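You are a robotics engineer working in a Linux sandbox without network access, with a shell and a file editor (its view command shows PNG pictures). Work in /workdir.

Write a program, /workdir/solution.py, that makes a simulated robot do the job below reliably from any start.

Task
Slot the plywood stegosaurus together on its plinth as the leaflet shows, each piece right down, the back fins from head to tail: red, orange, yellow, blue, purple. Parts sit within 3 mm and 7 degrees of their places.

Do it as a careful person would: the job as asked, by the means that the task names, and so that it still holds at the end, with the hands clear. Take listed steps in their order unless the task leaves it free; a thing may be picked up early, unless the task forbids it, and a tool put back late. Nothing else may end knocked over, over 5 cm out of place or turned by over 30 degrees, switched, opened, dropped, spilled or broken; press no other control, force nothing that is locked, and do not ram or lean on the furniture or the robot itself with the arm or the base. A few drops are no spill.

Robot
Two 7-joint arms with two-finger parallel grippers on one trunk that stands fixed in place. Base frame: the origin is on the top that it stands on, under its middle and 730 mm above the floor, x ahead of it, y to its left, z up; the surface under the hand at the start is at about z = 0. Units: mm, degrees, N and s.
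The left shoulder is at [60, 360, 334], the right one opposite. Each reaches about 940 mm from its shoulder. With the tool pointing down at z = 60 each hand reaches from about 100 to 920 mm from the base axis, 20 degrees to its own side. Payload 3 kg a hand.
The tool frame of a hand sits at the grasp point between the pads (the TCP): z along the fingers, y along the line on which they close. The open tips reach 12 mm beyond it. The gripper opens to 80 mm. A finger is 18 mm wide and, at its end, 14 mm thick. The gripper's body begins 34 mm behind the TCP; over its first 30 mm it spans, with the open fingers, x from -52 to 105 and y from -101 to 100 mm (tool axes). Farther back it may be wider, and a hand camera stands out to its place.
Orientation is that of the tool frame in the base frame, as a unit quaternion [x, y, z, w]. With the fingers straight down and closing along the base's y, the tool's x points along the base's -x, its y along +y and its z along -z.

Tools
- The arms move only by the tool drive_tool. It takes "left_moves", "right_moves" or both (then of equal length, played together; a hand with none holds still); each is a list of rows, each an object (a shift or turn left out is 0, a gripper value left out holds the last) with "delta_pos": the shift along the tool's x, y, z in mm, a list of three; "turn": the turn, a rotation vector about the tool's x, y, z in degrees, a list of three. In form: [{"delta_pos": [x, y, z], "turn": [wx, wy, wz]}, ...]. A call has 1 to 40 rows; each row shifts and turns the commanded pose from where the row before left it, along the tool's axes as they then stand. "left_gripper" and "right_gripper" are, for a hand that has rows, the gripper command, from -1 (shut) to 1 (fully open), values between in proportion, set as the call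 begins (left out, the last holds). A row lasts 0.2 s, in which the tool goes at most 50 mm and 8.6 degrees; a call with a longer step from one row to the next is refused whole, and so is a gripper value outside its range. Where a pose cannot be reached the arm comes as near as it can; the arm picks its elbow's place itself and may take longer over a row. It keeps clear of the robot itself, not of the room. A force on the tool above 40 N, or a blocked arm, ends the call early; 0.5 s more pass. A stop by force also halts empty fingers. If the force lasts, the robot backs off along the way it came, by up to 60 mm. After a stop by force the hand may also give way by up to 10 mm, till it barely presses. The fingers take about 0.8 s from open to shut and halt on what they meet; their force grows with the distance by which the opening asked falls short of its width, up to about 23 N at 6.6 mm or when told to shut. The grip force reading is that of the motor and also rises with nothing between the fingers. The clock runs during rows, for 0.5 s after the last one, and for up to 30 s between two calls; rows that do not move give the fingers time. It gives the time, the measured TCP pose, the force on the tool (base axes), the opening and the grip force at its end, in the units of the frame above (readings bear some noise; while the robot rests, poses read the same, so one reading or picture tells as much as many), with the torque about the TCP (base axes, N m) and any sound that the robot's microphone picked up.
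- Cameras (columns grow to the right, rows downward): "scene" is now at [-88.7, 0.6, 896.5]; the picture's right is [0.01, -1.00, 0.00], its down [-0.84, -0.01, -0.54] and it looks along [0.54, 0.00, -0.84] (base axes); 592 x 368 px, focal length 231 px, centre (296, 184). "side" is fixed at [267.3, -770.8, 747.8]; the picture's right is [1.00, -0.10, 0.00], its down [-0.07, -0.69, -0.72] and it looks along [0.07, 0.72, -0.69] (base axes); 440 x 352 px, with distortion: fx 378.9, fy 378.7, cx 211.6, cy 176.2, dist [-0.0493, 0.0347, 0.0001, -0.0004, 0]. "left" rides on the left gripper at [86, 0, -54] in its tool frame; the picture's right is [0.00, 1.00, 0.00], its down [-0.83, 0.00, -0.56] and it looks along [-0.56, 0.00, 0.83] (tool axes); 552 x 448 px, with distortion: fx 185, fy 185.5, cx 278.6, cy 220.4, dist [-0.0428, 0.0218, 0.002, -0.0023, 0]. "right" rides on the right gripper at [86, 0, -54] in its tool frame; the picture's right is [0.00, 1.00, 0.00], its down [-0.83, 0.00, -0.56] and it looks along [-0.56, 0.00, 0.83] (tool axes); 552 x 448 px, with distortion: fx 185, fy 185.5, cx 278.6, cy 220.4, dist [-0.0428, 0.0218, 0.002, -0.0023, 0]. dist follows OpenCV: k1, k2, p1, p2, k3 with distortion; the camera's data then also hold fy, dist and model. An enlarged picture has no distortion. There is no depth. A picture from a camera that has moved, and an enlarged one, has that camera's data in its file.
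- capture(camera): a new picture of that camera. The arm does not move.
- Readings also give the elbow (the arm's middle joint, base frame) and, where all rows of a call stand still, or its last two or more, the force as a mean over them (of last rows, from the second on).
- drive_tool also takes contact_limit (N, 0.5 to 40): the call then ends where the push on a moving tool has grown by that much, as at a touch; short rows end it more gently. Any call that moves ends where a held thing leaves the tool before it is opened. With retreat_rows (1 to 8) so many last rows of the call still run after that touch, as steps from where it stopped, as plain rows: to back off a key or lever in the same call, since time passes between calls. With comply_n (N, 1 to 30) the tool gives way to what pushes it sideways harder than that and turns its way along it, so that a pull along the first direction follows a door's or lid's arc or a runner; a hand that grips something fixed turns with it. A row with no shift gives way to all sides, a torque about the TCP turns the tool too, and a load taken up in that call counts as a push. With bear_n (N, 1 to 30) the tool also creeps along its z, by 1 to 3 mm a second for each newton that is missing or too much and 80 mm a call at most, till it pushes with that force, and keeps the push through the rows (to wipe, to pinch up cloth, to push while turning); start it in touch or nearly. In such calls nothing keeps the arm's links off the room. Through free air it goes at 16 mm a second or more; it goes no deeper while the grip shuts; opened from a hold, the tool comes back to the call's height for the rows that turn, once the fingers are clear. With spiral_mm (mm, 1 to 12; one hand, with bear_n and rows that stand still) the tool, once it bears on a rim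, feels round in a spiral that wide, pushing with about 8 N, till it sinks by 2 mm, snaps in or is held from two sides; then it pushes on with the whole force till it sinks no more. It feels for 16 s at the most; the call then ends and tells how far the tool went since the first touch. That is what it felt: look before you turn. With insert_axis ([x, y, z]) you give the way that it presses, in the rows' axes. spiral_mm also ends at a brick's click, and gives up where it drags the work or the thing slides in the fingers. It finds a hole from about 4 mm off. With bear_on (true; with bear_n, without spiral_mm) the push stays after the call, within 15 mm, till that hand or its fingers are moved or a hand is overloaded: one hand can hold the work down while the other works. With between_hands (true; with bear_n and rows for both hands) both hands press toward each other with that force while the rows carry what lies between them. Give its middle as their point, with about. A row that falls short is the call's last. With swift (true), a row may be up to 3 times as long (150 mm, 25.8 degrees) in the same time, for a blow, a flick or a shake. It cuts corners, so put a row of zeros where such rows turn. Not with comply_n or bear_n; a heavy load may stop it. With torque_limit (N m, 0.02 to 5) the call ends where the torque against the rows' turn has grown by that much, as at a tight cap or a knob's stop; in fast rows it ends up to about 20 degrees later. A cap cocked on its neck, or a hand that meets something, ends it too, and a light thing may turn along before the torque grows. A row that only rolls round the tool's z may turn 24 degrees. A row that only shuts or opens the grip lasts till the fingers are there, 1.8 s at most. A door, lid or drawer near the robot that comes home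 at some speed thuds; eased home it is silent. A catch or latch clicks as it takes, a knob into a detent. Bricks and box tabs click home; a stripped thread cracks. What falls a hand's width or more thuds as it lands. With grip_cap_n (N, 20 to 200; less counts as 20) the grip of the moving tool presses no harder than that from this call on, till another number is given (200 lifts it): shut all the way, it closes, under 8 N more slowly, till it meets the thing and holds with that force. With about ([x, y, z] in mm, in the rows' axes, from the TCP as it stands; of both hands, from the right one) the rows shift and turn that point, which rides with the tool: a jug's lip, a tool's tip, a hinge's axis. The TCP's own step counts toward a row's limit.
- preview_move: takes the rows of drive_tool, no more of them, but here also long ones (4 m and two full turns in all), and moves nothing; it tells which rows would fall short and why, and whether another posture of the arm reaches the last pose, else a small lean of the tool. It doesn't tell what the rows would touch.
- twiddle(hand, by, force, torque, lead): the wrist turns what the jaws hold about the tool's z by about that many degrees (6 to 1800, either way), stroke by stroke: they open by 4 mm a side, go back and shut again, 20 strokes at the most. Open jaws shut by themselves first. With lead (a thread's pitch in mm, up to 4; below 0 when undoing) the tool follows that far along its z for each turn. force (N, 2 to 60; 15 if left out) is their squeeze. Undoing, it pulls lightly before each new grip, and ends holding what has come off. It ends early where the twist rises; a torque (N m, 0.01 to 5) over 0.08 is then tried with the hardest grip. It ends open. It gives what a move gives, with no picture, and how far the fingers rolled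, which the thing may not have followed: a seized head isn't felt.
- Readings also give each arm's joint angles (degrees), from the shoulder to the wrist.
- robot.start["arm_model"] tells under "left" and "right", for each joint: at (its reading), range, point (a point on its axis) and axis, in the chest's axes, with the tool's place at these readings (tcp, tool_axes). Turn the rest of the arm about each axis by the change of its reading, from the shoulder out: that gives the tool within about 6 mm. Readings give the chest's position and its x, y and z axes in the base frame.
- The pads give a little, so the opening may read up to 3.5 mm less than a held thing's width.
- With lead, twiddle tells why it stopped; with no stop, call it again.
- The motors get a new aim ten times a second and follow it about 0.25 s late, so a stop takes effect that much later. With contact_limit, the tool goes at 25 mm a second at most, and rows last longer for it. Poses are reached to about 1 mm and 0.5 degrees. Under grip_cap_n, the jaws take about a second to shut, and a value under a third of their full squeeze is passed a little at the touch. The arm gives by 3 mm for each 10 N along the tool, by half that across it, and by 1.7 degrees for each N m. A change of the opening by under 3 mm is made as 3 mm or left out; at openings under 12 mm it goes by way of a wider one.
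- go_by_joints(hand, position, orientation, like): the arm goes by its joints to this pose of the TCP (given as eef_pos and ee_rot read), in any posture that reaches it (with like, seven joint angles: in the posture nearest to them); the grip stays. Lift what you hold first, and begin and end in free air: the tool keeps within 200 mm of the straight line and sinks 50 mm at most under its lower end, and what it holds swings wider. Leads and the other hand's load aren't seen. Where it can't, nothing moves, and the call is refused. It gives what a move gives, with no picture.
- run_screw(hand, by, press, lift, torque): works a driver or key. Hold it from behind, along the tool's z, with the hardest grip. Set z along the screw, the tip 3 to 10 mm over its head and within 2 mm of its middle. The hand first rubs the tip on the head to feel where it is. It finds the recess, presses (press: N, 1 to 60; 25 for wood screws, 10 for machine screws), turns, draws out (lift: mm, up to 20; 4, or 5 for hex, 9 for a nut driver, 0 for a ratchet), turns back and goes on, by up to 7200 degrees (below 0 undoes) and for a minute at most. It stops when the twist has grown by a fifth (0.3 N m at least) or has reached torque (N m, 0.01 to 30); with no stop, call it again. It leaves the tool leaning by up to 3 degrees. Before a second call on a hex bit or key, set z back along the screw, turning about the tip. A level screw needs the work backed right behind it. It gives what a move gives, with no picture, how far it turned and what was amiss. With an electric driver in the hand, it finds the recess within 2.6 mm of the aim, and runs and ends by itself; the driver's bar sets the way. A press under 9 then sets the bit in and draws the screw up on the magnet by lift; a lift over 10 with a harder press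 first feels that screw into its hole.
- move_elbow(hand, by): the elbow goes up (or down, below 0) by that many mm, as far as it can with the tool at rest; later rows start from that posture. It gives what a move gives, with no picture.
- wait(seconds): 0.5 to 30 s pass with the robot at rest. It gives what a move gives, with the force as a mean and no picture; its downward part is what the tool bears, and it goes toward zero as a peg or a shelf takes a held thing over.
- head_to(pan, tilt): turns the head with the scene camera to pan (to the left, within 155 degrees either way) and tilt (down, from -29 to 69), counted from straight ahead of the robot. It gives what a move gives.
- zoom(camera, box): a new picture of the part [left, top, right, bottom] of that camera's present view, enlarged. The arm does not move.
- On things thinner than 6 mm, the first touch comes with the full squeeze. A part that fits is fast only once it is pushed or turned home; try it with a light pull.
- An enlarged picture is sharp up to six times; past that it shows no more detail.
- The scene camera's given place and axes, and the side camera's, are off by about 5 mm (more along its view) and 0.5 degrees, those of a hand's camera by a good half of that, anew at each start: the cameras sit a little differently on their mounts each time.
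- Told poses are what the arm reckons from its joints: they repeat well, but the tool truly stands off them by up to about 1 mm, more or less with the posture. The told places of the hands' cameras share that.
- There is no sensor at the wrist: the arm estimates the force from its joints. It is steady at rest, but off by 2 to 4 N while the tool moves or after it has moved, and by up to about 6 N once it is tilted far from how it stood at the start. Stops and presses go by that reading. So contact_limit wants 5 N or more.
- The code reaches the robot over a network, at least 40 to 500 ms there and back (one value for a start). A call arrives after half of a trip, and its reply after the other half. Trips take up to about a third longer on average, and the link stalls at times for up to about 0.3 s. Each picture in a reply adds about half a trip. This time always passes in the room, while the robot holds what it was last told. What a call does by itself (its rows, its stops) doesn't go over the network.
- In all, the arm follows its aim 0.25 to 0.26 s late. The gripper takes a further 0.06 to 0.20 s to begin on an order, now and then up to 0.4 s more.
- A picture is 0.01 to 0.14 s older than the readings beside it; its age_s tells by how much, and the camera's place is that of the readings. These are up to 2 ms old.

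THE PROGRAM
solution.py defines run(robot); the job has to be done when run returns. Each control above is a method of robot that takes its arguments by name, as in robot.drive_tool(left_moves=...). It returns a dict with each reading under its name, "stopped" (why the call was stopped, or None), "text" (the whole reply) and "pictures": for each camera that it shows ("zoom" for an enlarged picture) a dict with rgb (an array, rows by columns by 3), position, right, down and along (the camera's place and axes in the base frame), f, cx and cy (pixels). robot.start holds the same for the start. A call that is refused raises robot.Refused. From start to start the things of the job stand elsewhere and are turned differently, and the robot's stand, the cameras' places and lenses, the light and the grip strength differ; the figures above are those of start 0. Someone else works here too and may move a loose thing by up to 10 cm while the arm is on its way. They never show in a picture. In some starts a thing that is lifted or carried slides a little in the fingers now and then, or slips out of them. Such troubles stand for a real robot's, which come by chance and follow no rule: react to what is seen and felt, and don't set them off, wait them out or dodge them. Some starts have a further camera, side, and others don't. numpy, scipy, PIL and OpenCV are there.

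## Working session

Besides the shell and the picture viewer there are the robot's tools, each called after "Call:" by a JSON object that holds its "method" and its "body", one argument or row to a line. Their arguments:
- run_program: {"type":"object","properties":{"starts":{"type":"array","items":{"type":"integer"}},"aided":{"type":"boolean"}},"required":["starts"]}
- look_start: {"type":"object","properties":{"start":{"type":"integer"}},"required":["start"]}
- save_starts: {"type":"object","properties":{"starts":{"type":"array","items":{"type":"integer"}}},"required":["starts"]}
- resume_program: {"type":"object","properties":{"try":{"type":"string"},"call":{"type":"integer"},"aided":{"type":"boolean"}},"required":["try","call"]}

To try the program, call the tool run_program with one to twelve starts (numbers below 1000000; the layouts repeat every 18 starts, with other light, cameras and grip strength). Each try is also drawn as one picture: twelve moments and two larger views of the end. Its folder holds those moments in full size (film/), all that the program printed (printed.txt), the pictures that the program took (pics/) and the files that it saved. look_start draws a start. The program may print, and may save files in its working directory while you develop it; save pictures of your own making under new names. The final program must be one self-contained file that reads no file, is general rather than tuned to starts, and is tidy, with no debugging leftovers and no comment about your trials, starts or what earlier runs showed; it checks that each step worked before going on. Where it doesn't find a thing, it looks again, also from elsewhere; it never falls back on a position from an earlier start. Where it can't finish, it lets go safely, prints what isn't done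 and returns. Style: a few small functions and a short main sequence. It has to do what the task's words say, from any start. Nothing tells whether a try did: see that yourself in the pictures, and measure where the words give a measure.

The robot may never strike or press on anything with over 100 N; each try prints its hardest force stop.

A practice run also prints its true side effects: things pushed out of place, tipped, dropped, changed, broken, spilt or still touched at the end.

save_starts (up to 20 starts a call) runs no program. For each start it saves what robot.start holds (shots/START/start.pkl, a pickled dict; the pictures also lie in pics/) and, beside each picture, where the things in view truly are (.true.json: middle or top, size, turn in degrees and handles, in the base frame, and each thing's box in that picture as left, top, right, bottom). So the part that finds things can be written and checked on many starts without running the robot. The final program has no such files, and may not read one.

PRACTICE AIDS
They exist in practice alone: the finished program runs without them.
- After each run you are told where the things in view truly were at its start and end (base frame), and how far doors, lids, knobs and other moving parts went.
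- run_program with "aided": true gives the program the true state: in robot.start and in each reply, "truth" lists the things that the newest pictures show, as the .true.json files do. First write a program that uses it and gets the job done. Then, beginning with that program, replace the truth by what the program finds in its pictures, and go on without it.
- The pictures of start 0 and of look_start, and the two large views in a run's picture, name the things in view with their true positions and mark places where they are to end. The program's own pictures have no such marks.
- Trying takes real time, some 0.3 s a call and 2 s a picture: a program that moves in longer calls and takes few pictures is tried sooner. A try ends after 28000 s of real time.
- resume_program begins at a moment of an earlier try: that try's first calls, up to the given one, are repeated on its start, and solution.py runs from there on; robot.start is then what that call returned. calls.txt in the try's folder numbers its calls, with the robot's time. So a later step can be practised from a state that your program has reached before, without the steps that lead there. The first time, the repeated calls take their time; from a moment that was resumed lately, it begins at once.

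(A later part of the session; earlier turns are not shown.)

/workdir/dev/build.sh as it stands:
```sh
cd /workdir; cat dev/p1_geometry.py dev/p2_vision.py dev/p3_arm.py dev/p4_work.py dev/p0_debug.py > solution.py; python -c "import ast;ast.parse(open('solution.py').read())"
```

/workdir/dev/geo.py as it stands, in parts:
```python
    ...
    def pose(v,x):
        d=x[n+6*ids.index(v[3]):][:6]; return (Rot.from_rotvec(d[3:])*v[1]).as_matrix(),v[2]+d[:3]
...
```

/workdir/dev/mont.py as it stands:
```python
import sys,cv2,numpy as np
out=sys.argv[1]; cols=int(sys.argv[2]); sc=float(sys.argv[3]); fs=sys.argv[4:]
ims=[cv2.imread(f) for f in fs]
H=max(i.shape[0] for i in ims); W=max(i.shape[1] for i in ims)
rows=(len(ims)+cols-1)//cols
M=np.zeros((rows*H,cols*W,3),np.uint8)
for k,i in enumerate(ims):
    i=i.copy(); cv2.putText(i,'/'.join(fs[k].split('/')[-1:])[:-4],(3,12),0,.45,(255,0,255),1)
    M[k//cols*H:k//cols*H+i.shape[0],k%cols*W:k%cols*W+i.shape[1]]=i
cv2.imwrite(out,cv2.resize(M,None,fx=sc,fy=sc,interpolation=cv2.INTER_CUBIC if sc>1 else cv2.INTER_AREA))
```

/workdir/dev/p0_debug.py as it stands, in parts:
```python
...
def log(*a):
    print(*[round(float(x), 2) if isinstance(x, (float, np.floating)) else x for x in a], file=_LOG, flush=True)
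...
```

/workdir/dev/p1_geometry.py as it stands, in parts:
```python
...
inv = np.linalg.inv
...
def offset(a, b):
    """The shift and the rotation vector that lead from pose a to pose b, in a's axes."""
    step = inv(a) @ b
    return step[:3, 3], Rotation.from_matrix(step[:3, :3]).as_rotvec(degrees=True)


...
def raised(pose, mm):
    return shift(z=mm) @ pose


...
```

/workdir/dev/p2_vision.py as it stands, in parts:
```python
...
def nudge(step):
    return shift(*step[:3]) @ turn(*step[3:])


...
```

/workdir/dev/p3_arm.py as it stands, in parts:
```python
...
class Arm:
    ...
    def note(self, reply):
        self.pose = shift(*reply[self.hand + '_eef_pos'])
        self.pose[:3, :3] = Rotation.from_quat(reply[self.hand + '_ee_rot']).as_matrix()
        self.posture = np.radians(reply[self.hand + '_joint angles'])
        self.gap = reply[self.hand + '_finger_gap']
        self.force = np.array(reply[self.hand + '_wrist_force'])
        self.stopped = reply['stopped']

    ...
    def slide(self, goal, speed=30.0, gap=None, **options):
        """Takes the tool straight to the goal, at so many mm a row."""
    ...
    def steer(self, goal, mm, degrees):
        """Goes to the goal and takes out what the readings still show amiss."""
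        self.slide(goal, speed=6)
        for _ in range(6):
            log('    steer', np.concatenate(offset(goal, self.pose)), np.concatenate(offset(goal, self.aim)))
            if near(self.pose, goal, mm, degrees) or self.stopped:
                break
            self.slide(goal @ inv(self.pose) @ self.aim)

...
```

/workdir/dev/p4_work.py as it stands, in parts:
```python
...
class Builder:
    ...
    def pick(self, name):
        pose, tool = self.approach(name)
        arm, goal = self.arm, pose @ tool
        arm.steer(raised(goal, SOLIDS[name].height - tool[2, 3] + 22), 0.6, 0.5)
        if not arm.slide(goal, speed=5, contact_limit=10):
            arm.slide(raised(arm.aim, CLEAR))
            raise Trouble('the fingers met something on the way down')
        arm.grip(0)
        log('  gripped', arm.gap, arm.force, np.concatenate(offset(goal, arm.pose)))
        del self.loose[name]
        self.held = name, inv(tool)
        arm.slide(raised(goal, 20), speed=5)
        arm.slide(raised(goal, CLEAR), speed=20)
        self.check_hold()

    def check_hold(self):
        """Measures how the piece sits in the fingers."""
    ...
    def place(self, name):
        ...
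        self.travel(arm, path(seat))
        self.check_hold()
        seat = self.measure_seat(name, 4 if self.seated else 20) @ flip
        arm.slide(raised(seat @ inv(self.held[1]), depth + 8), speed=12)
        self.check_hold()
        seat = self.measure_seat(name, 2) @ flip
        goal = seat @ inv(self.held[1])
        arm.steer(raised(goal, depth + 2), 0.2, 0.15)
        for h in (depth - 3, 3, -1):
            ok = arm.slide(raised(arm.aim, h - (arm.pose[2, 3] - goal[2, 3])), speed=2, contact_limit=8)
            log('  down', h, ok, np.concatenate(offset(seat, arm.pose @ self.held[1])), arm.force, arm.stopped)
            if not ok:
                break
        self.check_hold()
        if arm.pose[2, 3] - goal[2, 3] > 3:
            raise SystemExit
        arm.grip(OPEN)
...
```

Call:
{"method": "run_program", "body": {
  "starts": [0],
  "aided": true
}}

```text
start 0: the program ran to its end; ended at 56 s after 51 calls; force stops 0; side effects: stego legs0 is still touched; picture: runs/007_start0/film.png
truly, at the start (base frame, mm): leg piece middle [231.0, 245.0, 62.0], turned 16.0 degrees; leg piece middle [246.0, 191.0, 62.0], turned 16.0 degrees; stegosaurus body middle [426.0, 14.0, 57.0], turned -83.0 degrees; red back fin middle [321.0, -295.0, 38.0], turned 17.0 degrees; orange back fin middle [359.0, -421.0, 42.0], turned 17.0 degrees; yellow back fin middle [333.0, -337.0, 46.0], turned 17.0 degrees; blue back fin middle [308.0, -252.0, 44.0], turned 17.0 degrees; purple back fin middle [346.0, -379.0, 40.0], turned 17.0 degrees; stegosaurus leaflet middle [597.0, 265.0, 133.0], turned -94.0 degrees; fin rack middle [333.0, -337.0, 12.0], turned -73.0 degrees; body rack middle [426.0, 16.0, 12.0], turned 7.0 degrees
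truly, at the end (base frame, mm): leg piece middle [290.0, 0.0, 77.0], turned 0.0 degrees; leg piece middle [246.0, 191.0, 62.0], turned 16.0 degrees; stegosaurus body middle [426.0, 14.0, 57.0], turned -83.0 degrees; red back fin middle [321.0, -295.0, 38.0], turned 17.0 degrees; orange back fin middle [359.0, -421.0, 42.0], turned 17.0 degrees; yellow back fin middle [333.0, -337.0, 46.0], turned 17.0 degrees; blue back fin middle [308.0, -252.0, 44.0], turned 17.0 degrees; purple back fin middle [346.0, -379.0, 40.0], turned 17.0 degrees; slate plinth middle [290.0, -50.0, 15.0], turned -90.0 degrees; body rack middle [426.0, 16.0, 12.0], turned 7.0 degrees; leg rack middle [238.0, 218.0, 12.0], turned -74.0 degrees; fin rack middle [333.0, -337.0, 12.0], turned -73.0 degrees; stegosaurus leaflet middle [597.0, 265.0, 133.0], turned -94.0 degrees
```

```bash
cd /workdir; R=runs/007_start0; cat $R/log.txt; tail -8 $R/calls.txt; python dev/mont.py pics/m.png 3 1 $R/k*.jpg
```

```text
travel left [330. 620. 340.] cost 0.0 route 0.0 [-41.94 -31.18  -1.83 148.05  -1.06  63.12 -43.02]
calibrated left True [ 2.23 -0.95 -3.19  0.    0.06 -0.15]
travel right [ 330. -620.  340.] cost 0.0 route 0.0 [-41.99 -31.18  -1.76 148.05  -1.02  63.12 -43.04]
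calibrated right True [-0.48  1.81  3.89  0.01  0.1   0.23]
  plinth [283.13 -65.04  -3.16  -0.4   -0.15 -90.17] 0.76
  seen teal [223.21 227.31  11.87  -0.47   1.02  15.95] 0.97
  seen teal [237.67 174.    11.98  -0.43   1.38  15.64] 0.97
  seen teal [223.21 227.31  11.87  -0.47   1.02  15.95] 0.97
  seen teal [237.67 174.    11.98  -0.43   1.38  15.64] 0.97
  seen green [416.59   0.49  10.63  -0.38   0.24 -83.24] 0.86
  seen red [ 311.18 -308.59   11.92    0.29    0.8    15.58] 0.89
  seen yellow [ 323.29 -351.57   11.99   -0.36    1.58   15.85] 0.91
  seen blue [ 298.26 -266.72   11.91   -0.12    1.42   15.88] 0.96
  seen purple [ 336.89 -394.11   11.94   -0.94    0.58   15.9 ] 0.95
  seen orange [ 348.63 -436.24   11.9    -0.8     1.25   15.68] 0.88
choose front legs 1.0 right [223.21 227.31  11.87  -0.47   1.02  15.95] [  0.   0.  72. 180.   0. 180.]
travel right [236.65 184.97 204.23] cost 0.0 route 0.0 [ 69.46  13.81   2.52 120.39  -0.04  46.77  55.98]
  seen teal [230.68 245.07  12.39  -0.02  -0.    15.81] 0.98
  close [230.28 244.97  12.57  -0.04   0.04  15.8 ] 1.0 [-0.41  0.01  0.18 -0.01  0.05 -0.  ]
    steer [-0.19  0.02 -0.33  0.07 -0.03 -0.18] [ 0.  0.  0. -0. -0. -0.]
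  gripped 9.0 [-0.4  0.2  0.3] [ 0.04 -0.44 -0.03  0.07 -0.03 -0.18]
  hold [ 0.06 -0.02  0.11 -0.03 -0.03 -0.13] 1.0 0.65 0.65 9.0
      (k1)
travel right [283.85 -14.85 211.89] cost 0.0 route 0.0 [ 52.67 -12.14   4.43 152.06   1.89  40.4   55.59]
  hold [ 0.06  0.06  0.06  0.03 -0.12  0.04] 1.0 0.67 0.67 9.0
      (k2)
  seat [289.77 -50.58   0.08  -0.01   0.01 -90.13] 0.83
      (k3)
  hold [-0.09 -0.05  0.01 -0.03  0.02 -0.02] 1.0 0.65 0.65 9.0
      (k4)
  seat [289.7  -50.4    0.12   0.04   0.   -90.09] 0.97
      (k5)
    steer [-0.04 -0.46 -0.46  0.15  0.13  0.14] [-0.  0.  0.  0.  0. -0.]
    steer [-0.05  0.44  0.94  0.15  0.13  0.03] [ 0.04  0.46  0.46 -0.15 -0.13 -0.14]
    steer [ 0.16  0.64 -0.66 -0.43 -0.32  0.14] [ 0.09  0.02 -0.48 -0.29 -0.27 -0.17]
    steer [ 0.05 -0.46 -0.16  0.15  0.13 -0.43] [-0.06 -0.62  0.17  0.13  0.06 -0.31]
    steer [0.05 0.44 0.14 0.15 0.13 0.14] [-0.12 -0.17  0.33 -0.02 -0.08  0.12]
    steer [0.05 0.14 0.24 0.15 0.13 0.14] [-0.17 -0.61  0.19 -0.16 -0.21 -0.03]
  down 12 True [ 0.4   0.33 13.76  0.31 -0.44 -0.14] [-2.1 -1.1  3.6] None
  down 3 False [ 0.4   0.38 13.36  0.43 -0.44 -0.14] [-0.1 -0.4 -0.6] stopped in row 3 (right hand): the force on the tool changed by as much as was asked; the commanded pose now lies on the row's line, as far along as the tool got
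  hold [-1.   -0.07 -0.07 -0.06  0.66  0.02] 1.0 0.64 0.65 9.0
      (k6)
44 50.0 s drive_tool
45 50.8 s drive_tool
46 51.5 s drive_tool
47 52.3 s drive_tool
48 53.1 s drive_tool
49 54.2 s drive_tool
50 55.4 s drive_tool
51 55.5 s zoom
```

View /workdir/pics/m.png

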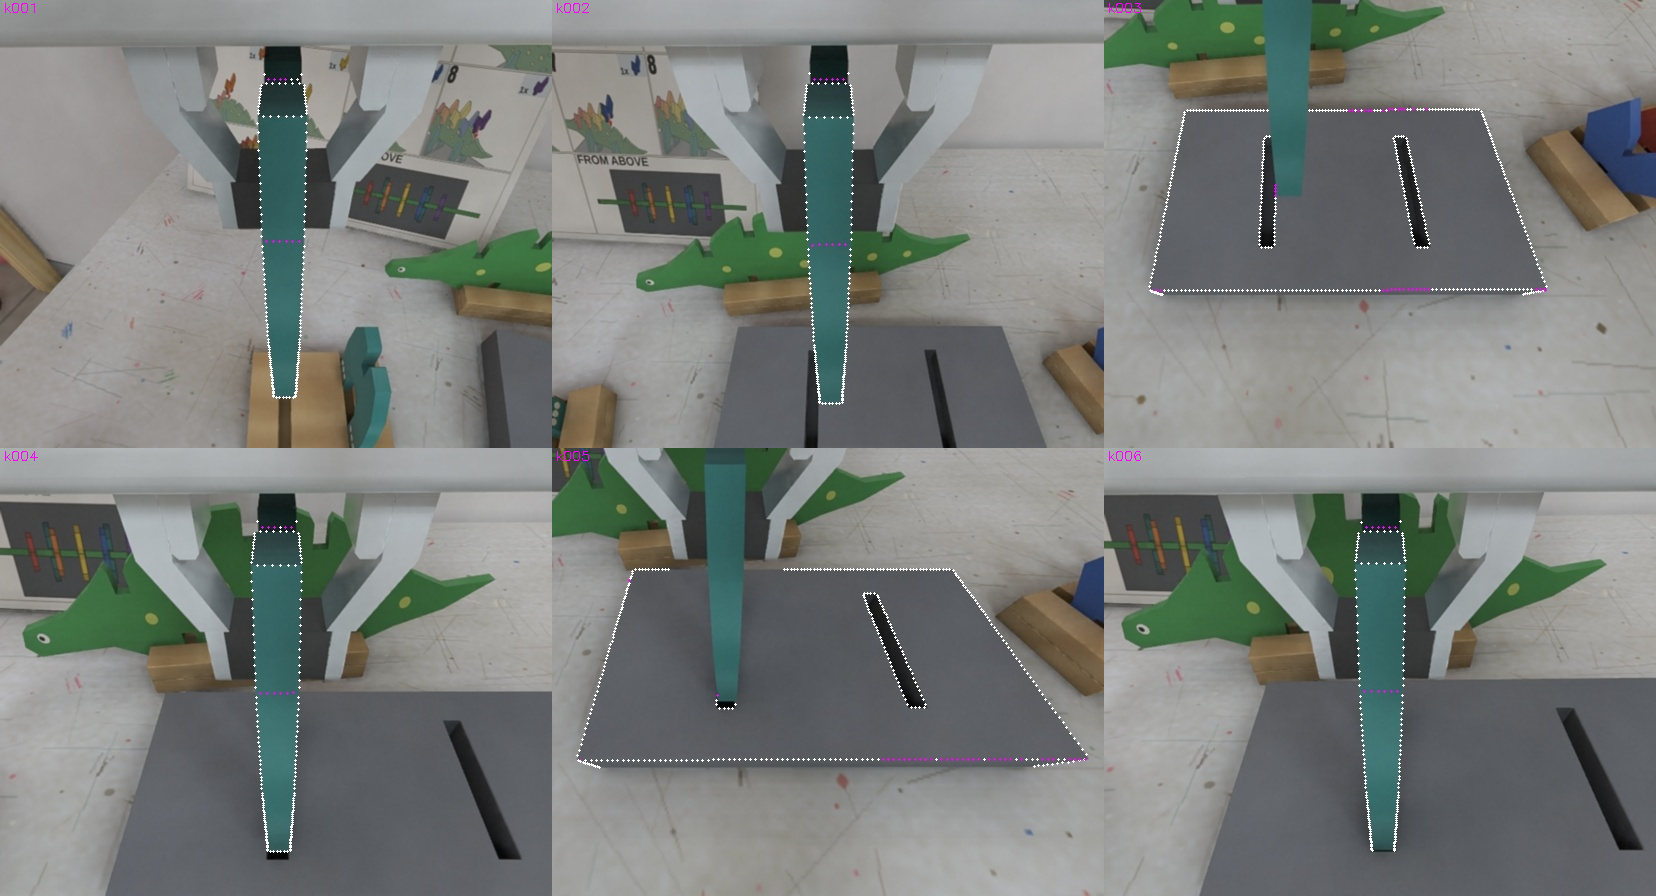

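```bash
cd /workdir; python - <<'E'
s=open('dev/p4_work.py').read()
a=s.index("        for h in (depth - 3, 3, -1):"); b=s.index("        self.check_hold()\n        if arm.pose[2, 3] - goal")
s=s[:a]+'''        for k in range(depth + 14):
            ok = arm.slide(raised(arm.aim, -1))
            arm.note(self.robot.wait(seconds=0.5))
            log('  down', arm.aim[2, 3] - goal[2, 3], np.concatenate(offset(seat, arm.pose @ self.held[1])), arm.force, arm.torque, arm.stopped)
            if not ok or arm.force[2] > 24:
                break
'''+s[b:]
open('dev/p4_work.py','w').write(s)
s=open('dev/p3_arm.py').read()
s=s.replace("        self.stopped = reply['stopped']","        self.torque = np.array(reply[self.hand + '_ft_torque'])\n        self.stopped = reply['stopped']")
s=s.replace("self.slide(goal @ inv(self.pose) @ self.aim)","self.slide(self.aim @ nudge(0.5 * np.concatenate(offset(self.pose, goal))))")
open('dev/p3_arm.py','w').write(s)
E
sh dev/build.sh
```

```text
(no output)
```

Call:
{"method": "run_program", "body": {
  "starts": [0],
  "aided": true
}}

```text
start 0: the program crashed; ended at 809 s after 857 calls; force stops 0; side effects: none; picture: runs/008_start0/film.png
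truly, at the start (base frame, mm): leg piece middle [231.0, 245.0, 62.0], turned 16.0 degrees; leg piece middle [246.0, 191.0, 62.0], turned 16.0 degrees; stegosaurus body middle [426.0, 14.0, 57.0], turned -83.0 degrees; red back fin middle [321.0, -295.0, 38.0], turned 17.0 degrees; orange back fin middle [359.0, -421.0, 42.0], turned 17.0 degrees; yellow back fin middle [333.0, -337.0, 46.0], turned 17.0 degrees; blue back fin middle [308.0, -252.0, 44.0], turned 17.0 degrees; purple back fin middle [346.0, -379.0, 40.0], turned 17.0 degrees; stegosaurus leaflet middle [597.0, 265.0, 133.0], turned -94.0 degrees; fin rack middle [333.0, -337.0, 12.0], turned -73.0 degrees; body rack middle [426.0, 16.0, 12.0], turned 7.0 degrees
truly, at the end (base frame, mm): leg piece middle [289.0, 0.0, 66.0], turned 0.0 degrees; leg piece middle [289.0, -100.0, 66.0], turned 0.0 degrees; stegosaurus body middle [289.0, -52.0, 120.0], turned -90.0 degrees; red back fin middle [289.0, 34.0, 136.0], turned -1.0 degrees; orange back fin middle [289.0, -8.0, 159.0], turned 0.0 degrees; yellow back fin middle [289.0, -50.0, 169.0], turned 0.0 degrees; blue back fin middle [289.0, -92.0, 161.0], turned 0.0 degrees; purple back fin middle [346.0, -379.0, 40.0], turned 17.0 degrees; fin rack middle [333.0, -337.0, 12.0], turned -73.0 degrees; slate plinth middle [290.0, -50.0, 15.0], turned -90.0 degrees; body rack middle [424.0, 16.0, 12.0], turned 7.0 degrees
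Traceback (most recent call last):
  File "solution.py", line 870, in run
    builder.pick(name)
    ~~~~~~~~~~~~^^^^^^
  File "solution.py", line 776, in pick
    pose, tool = self.approach(name)
                 ~~~~~~~~~~~~~^^^^^^
  File "solution.py", line 773, in approach
    raise Trouble('it is not where it was seen')
<run_path>.Trouble: it is not where it was seen
```

```bash
cd /workdir; R=runs/008_start0; sed -n '/seat /,$p' $R/log.txt | grep -v '(k' | head -90
```

```text
  seat [289.67 -50.41   0.02  -0.02   0.01 -90.08] 0.66
  hold [-0.45 -0.03  0.69 -0.01  0.69 -0.03] 0.99 0.64 0.65 9.0
  seat [289.9  -50.45   0.32   0.03   0.03 -90.07] 0.97
    steer [ 0.56  0.33 -0.55 -0.07  0.05  0.16] [-0. -0.  0.  0.  0. -0.]
    steer [-0.24  0.33 -0.26 -0.07  0.05  0.16] [-0.28 -0.16  0.27  0.04 -0.03 -0.08]
    steer [-0.44 -0.57 -0.26 -0.19  0.05 -0.3 ] [-0.17 -0.33  0.4   0.07 -0.05 -0.16]
    steer [-0.24 -0.57 -0.06 -0.07  0.05 -0.3 ] [ 0.05 -0.04  0.53  0.16 -0.08 -0.01]
    steer [-0.24 -0.47  0.04 -0.07  0.05  0.16] [ 0.17  0.25  0.56  0.2  -0.1   0.14]
    steer [ 0.26  0.13  0.65 -0.07  0.05  0.16] [ 0.29  0.48  0.54  0.24 -0.13  0.06]
  down 15.78 [-0.22  0.42 15.85  0.07  0.05 -0.16] [ 0.   0.4 -1. ] [ 0.05 -0.07 -0.02] None
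  down 14.78 [-0.32  0.42 14.85  0.07  0.05 -0.16] [ 0.   0.  -0.9] [ 0.02 -0.1   0.07] None
  down 13.78 [-0.42  0.32 13.65  0.07  0.05 -0.16] [-0.3  0.4 -0.7] [ 0.05 -0.17  0.02] None
  down 12.78 [-0.42  0.52 13.15  0.07  0.05 -0.16] [-0.3  0.6 -0.8] [ 0.09 -0.16 -0.01] None
  down 11.78 [-0.42  0.42 11.85  0.07  0.05 -0.16] [-0.4  0.4 -0.6] [ 0.05 -0.1  -0.04] None
  down 10.78 [-0.52  0.32 10.75  0.07  0.05 -0.16] [-0.6  0.7 -0.5] [ 0.07 -0.13  0.07] None
  down 9.78 [-0.52  0.62  9.95  0.07  0.05 -0.16] [-0.4  0.9 -0.7] [ 0.11 -0.03  0.09] None
  down 8.78 [-0.42  0.52  8.95  0.07  0.05 -0.16] [-0.2  1.1 -0.9] [-0.05 -0.08  0.02] None
  down 7.78 [-0.52  0.52  7.65  0.07  0.05 -0.16] [-0.1  1.1 -0.8] [-0.11 -0.03 -0.02] None
  down 6.78 [-0.52  0.42  6.75  0.07  0.05 -0.16] [ 0.1  0.9 -0.8] [0.   0.   0.08] None
  down 5.78 [-0.52  0.42  5.85  0.07  0.05 -0.16] [-0.2  0.6 -1. ] [0.03 0.   0.03] None
  down 4.78 [-0.52  0.32  4.65  0.07  0.05 -0.16] [ 0.1  0.6 -0.4] [-0.02 -0.09  0.  ] None
  down 3.78 [-0.42  0.42  3.95  0.07  0.05 -0.16] [-0.2  0.6 -0.5] [-0.07  0.    0.07] None
  down 2.78 [-0.52  0.52  2.75  0.07  0.05 -0.16] [ 0.   0.8 -0.5] [0.05 0.02 0.18] None
  down 1.78 [-0.72  0.52  1.85  0.07  0.05 -0.16] [ 0.3  0.8 -0.2] [-0.08  0.01  0.05] None
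  down 0.78 [-0.54  0.39  1.66 -0.27 -0.18 -0.05] [-0.2  0.8  2.6] [-0.06 -0.02 -0.02] None
  down -0.22 [-0.44  0.39  1.66 -0.27 -0.18 -0.05] [-0.5  0.7  3.3] [-0.08 -0.04 -0.02] None
  down -1.22 [-0.34  0.59  1.66 -0.27 -0.18 -0.05] [-1.1  0.4  5.3] [-0.07 -0.12 -0.02] None
  down -2.22 [ 0.01  0.43  1.66 -0.16 -0.29 -0.05] [-0.8  1.3  7.2] [ 0.01 -0.19  0.06] None
  down -3.22 [ 0.51  0.69  1.36 -0.27 -0.29 -0.05] [-1.8 -0.7 11. ] [-0.14  0.1   0.05] None
  down -4.22 [ 0.51  0.63  1.26 -0.16 -0.29 -0.05] [-2.2 -0.2 13.1] [-0.09  0.13  0.02] None
  down -5.22 [ 0.61  0.63  1.16 -0.16 -0.29 -0.05] [-3.4 -0.6 14.9] [-0.13 -0.26 -0.04] None
  down -6.22 [ 0.61  0.73  1.16 -0.16 -0.29 -0.05] [-3.8 -1.1 18.1] [-0.12  0.02  0.03] None
  down -7.22 [ 0.75  0.83  1.06 -0.16 -0.41 -0.05] [-1.5 -1.9 20.2] [-0.17  0.    0.05] None
  down -8.22 [ 0.75  0.93  1.06 -0.16 -0.41 -0.05] [-2.1 -2.7 22.9] [-0.2  -0.06  0.03] None
  down -9.22 [ 0.4   0.83 -1.24 -0.16 -0.29 -0.05] [-1.5 -1.8 19.4] [-0.1  -0.32  0.02] None
  down -10.22 [ 0.4   0.63 -2.54 -0.16 -0.29 -0.05] [-0.8 -1.6 20.2] [-0.12  0.1   0.09] None
  down -11.22 [ 0.4   0.63 -2.64 -0.16 -0.29 -0.05] [-1.2 -1.5 20.6] [-0.11  0.06  0.09] None
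  down -12.22 [ 0.4   0.73 -2.74 -0.16 -0.29 -0.05] [-1.8 -2.  23.1] [-0.16 -0.1   0.04] None
  hold [-0.31 -0.19  4.39 -0.18  0.05  0.09] 1.0 0.54 0.58 9.0
  seated [-0.91  0.15  1.72  0.01  0.5  -0.  ] 1.0
choose hind legs 0.0 right [223.2  227.31  11.88  -0.47   1.04  15.97] [  0.   0.  72. 180.   0. 180.]
travel right [236.68 184.98 204.23] cost 0.0 route 0.0 [ 59.48  14.15  12.77 120.36  -3.44  46.86  58.3 ]
  seen teal [246.12 191.15  11.95  -0.08   0.05  15.8 ] 1.0
  close [245.53 191.16  12.78  -0.02   0.13  15.81] 1.0 [-0.57  0.17  0.84  0.06  0.07  0.01]
    steer [-0.31 -0.12  0.08 -0.04 -0.01 -0.18] [ 0.  0.  0. -0. -0.  0.]
  gripped 9.0 [-0.3  1.  -0.3] [ 0.27  0.05  0.18 -0.04 -0.01 -0.18]
  hold [ 0.78 -0.03 -0.41 -0.03 -0.82 -0.14] 1.0 0.69 0.7 9.0
travel right [ 290.04 -100.51  216.76] cost 0.0 route 0.0 [ 56.14 -24.94  -8.78 162.82  -4.54  42.42  51.48]
  hold [ 0.13  0.03 -0.02  0.01 -0.15  0.04] 1.0 0.69 0.72 9.0
  seat [289.8  -50.27  -0.13  -0.02  -0.03 -90.07] 0.9
  hold [-0.14  0.03  0.08  0.02  0.03  0.02] 1.0 0.62 0.65 9.0
  seat [289.8  -50.28   0.14   0.1   -0.03 -90.1 ] 0.91
    steer [-0.42 -0.33  0.01 -0.25  0.07 -0.02] [ 0. -0.  0.  0.  0.  0.]
    steer [-0.42 -0.33  0.11  0.32  0.07 -0.02] [ 0.21  0.16 -0.01  0.13 -0.04  0.01]
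    steer [ 0.09  0.17 -0.28  0.21  0.07 -0.02] [ 0.42  0.33 -0.06 -0.03 -0.07  0.02]
    steer [ 0.09  0.17 -0.18 -0.37 -0.04 -0.02] [ 0.37  0.24  0.08 -0.14 -0.11  0.03]
    steer [ 0.38  0.07  0.13  0.32  0.07 -0.02] [ 0.33  0.15  0.16  0.05 -0.09  0.04]
    steer [ 0.28  0.17  0.02  0.32 -0.04 -0.02] [ 0.14  0.12  0.1  -0.11 -0.12  0.05]
  down 15.91 [-0.2   0.38 16.88  0.25 -0.04  0.02] [ 0.3  0.3 -1.2] [ 0.02 -0.04  0.04] None
  down 14.91 [ 0.2   0.18 15.58  0.25 -0.04  0.02] [ 0.5  0.5 -0.8] [ 0.04 -0.05  0.04] None
  down 13.91 [ 0.09  0.18 14.38  0.25 -0.04  0.02] [ 0.4  0.7 -0.9] [ 0.05 -0.08  0.  ] None
  down 12.91 [ 0.09  0.28 13.28  0.25 -0.04  0.02] [ 0.   0.5 -0.8] [-0.02 -0.14  0.01] None
  down 11.91 [ 0.29 -0.01 12.18  0.25 -0.04  0.02] [-0.1  0.6 -1. ] [ 0.02 -0.11  0.09] None
  down 10.91 [ 0.29  0.19 11.18  0.25 -0.04  0.02] [-0.1  0.7 -1.2] [-0.02 -0.14  0.09] None
  down 9.91 [ 0.19 -0.01  9.78  0.25 -0.04  0.02] [-0.2  0.8 -0.8] [-0.06 -0.11  0.04] None
  down 8.91 [ 0.19 -0.01  9.78  0.25 -0.04  0.02] [-0.2  0.8 -0.7] [-0.06 -0.1   0.05] None
  down 7.91 [ 0.08  0.39  8.78  0.25 -0.04  0.02] [-0.7  0.8 -0.5] [ 0.07 -0.23  0.12] None
  down 6.91 [ 0.08  0.23  7.68  0.37 -0.04  0.02] [-0.7  0.3 -0.6] [ 0.05 -0.16  0.11] None
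  down 5.91 [-0.02  0.09  6.38  0.25 -0.04  0.02] [-0.6  0.5 -0.9] [ 0.   -0.13  0.01] None
  down 4.91 [-0.02  0.09  5.28  0.25 -0.04  0.02] [-0.2  0.7 -0.9] [ 0.05 -0.04  0.03] None
  down 3.91 [-0.02 -0.01  4.28  0.25 -0.04  0.02] [-0.4  0.2 -1.4] [0.05 0.04 0.01] None
  down 2.91 [ 0.08 -0.31  2.98  0.25 -0.04  0.02] [-0.1  0.1 -1.4] [ 0.06 -0.02 -0.04] None
  down 1.91 [ 0.27  0.09  1.88  0.25 -0.04  0.02] [-0.2  0.2 -1.3] [ 0.03 -0.05 -0.05] None
  down 0.91 [ 0.37  0.19  1.48  0.25 -0.04  0.02] [-0.1  0.3 -0.5] [-0.02 -0.12 -0.01] None
  down -0.09 [ 0.52  0.29  1.38  0.25 -0.16 -0.1 ] [-1.   0.1  2.3] [-0.07 -0.12 -0.05] None
  down -1.09 [ 0.56  0.39  1.28  0.25 -0.27 -0.1 ] [-1.7 -0.2  5.2] [-0.14 -0.17 -0.03] None
  down -2.09 [ 0.51  0.59  1.18  0.25 -0.39 -0.1 ] [-3.6 -1.   8.7] [-0.13 -0.2  -0.05] None
  down -3.09 [ 0.31  0.69  0.98  0.25 -0.39 -0.1 ] [-4.4 -2.  11.7] [-0.18 -0.21 -0.01] None
  down -4.09 [ 0.3   0.79  0.98  0.25 -0.39  0.02] [-4.5 -3.  15.4] [-0.21 -0.13  0.02] None
  down -5.09 [ 0.16  0.69  0.98  0.25 -0.27  0.02] [-5.1 -1.  17.7] [-0.23  0.08  0.01] None
  down -6.09 [ 0.16  1.09  1.08  0.25 -0.27  0.02] [-5.6 -3.9 21.4] [-0.26  0.    0.02] None
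  down -7.09 [ 0.26  1.09  0.98  0.25 -0.27  0.02] [-5.5 -3.9 21.1] [-0.26  0.    0.03] None
  down -8.09 [ 0.76  0.84 -1.12  0.37 -0.27  0.02] [-4.1 -1.4 18. ] [-0.06 -0.13 -0.1 ] None
  down -9.09 [ 0.51  0.9  -4.52  0.25 -0.16  0.02] [ 0.7 -3.4 13.3] [-0.07  0.12  0.12] None
  down -10.09 [ 0.51  0.9  -4.52  0.25 -0.16  0.02] [ 0.1 -3.2 14.2] [-0.11 -0.16  0.06] None
  down -11.09 [ 0.51  1.   -4.62  0.25 -0.16  0.02] [-0.5 -4.1 18.4] [-0.11  0.14  0.07] None
  down -12.09 [ 0.75  0.94 -4.62  0.37 -0.27  0.02] [-1.5 -2.3 20.4] [-0.11  0.05  0.07] None
  hold [-0.22 -0.27  6.41 -0.27  0.09  0.11] 1.0 0.5 0.58 9.0
  seated [-1.55  0.02  2.08  0.06  1.08  0.01] 0.99
choose body 1.08 right [416.64   0.45  10.59  -0.38   0.22 -83.26] [  0.   0.  63. 180.   0.   0.]
```

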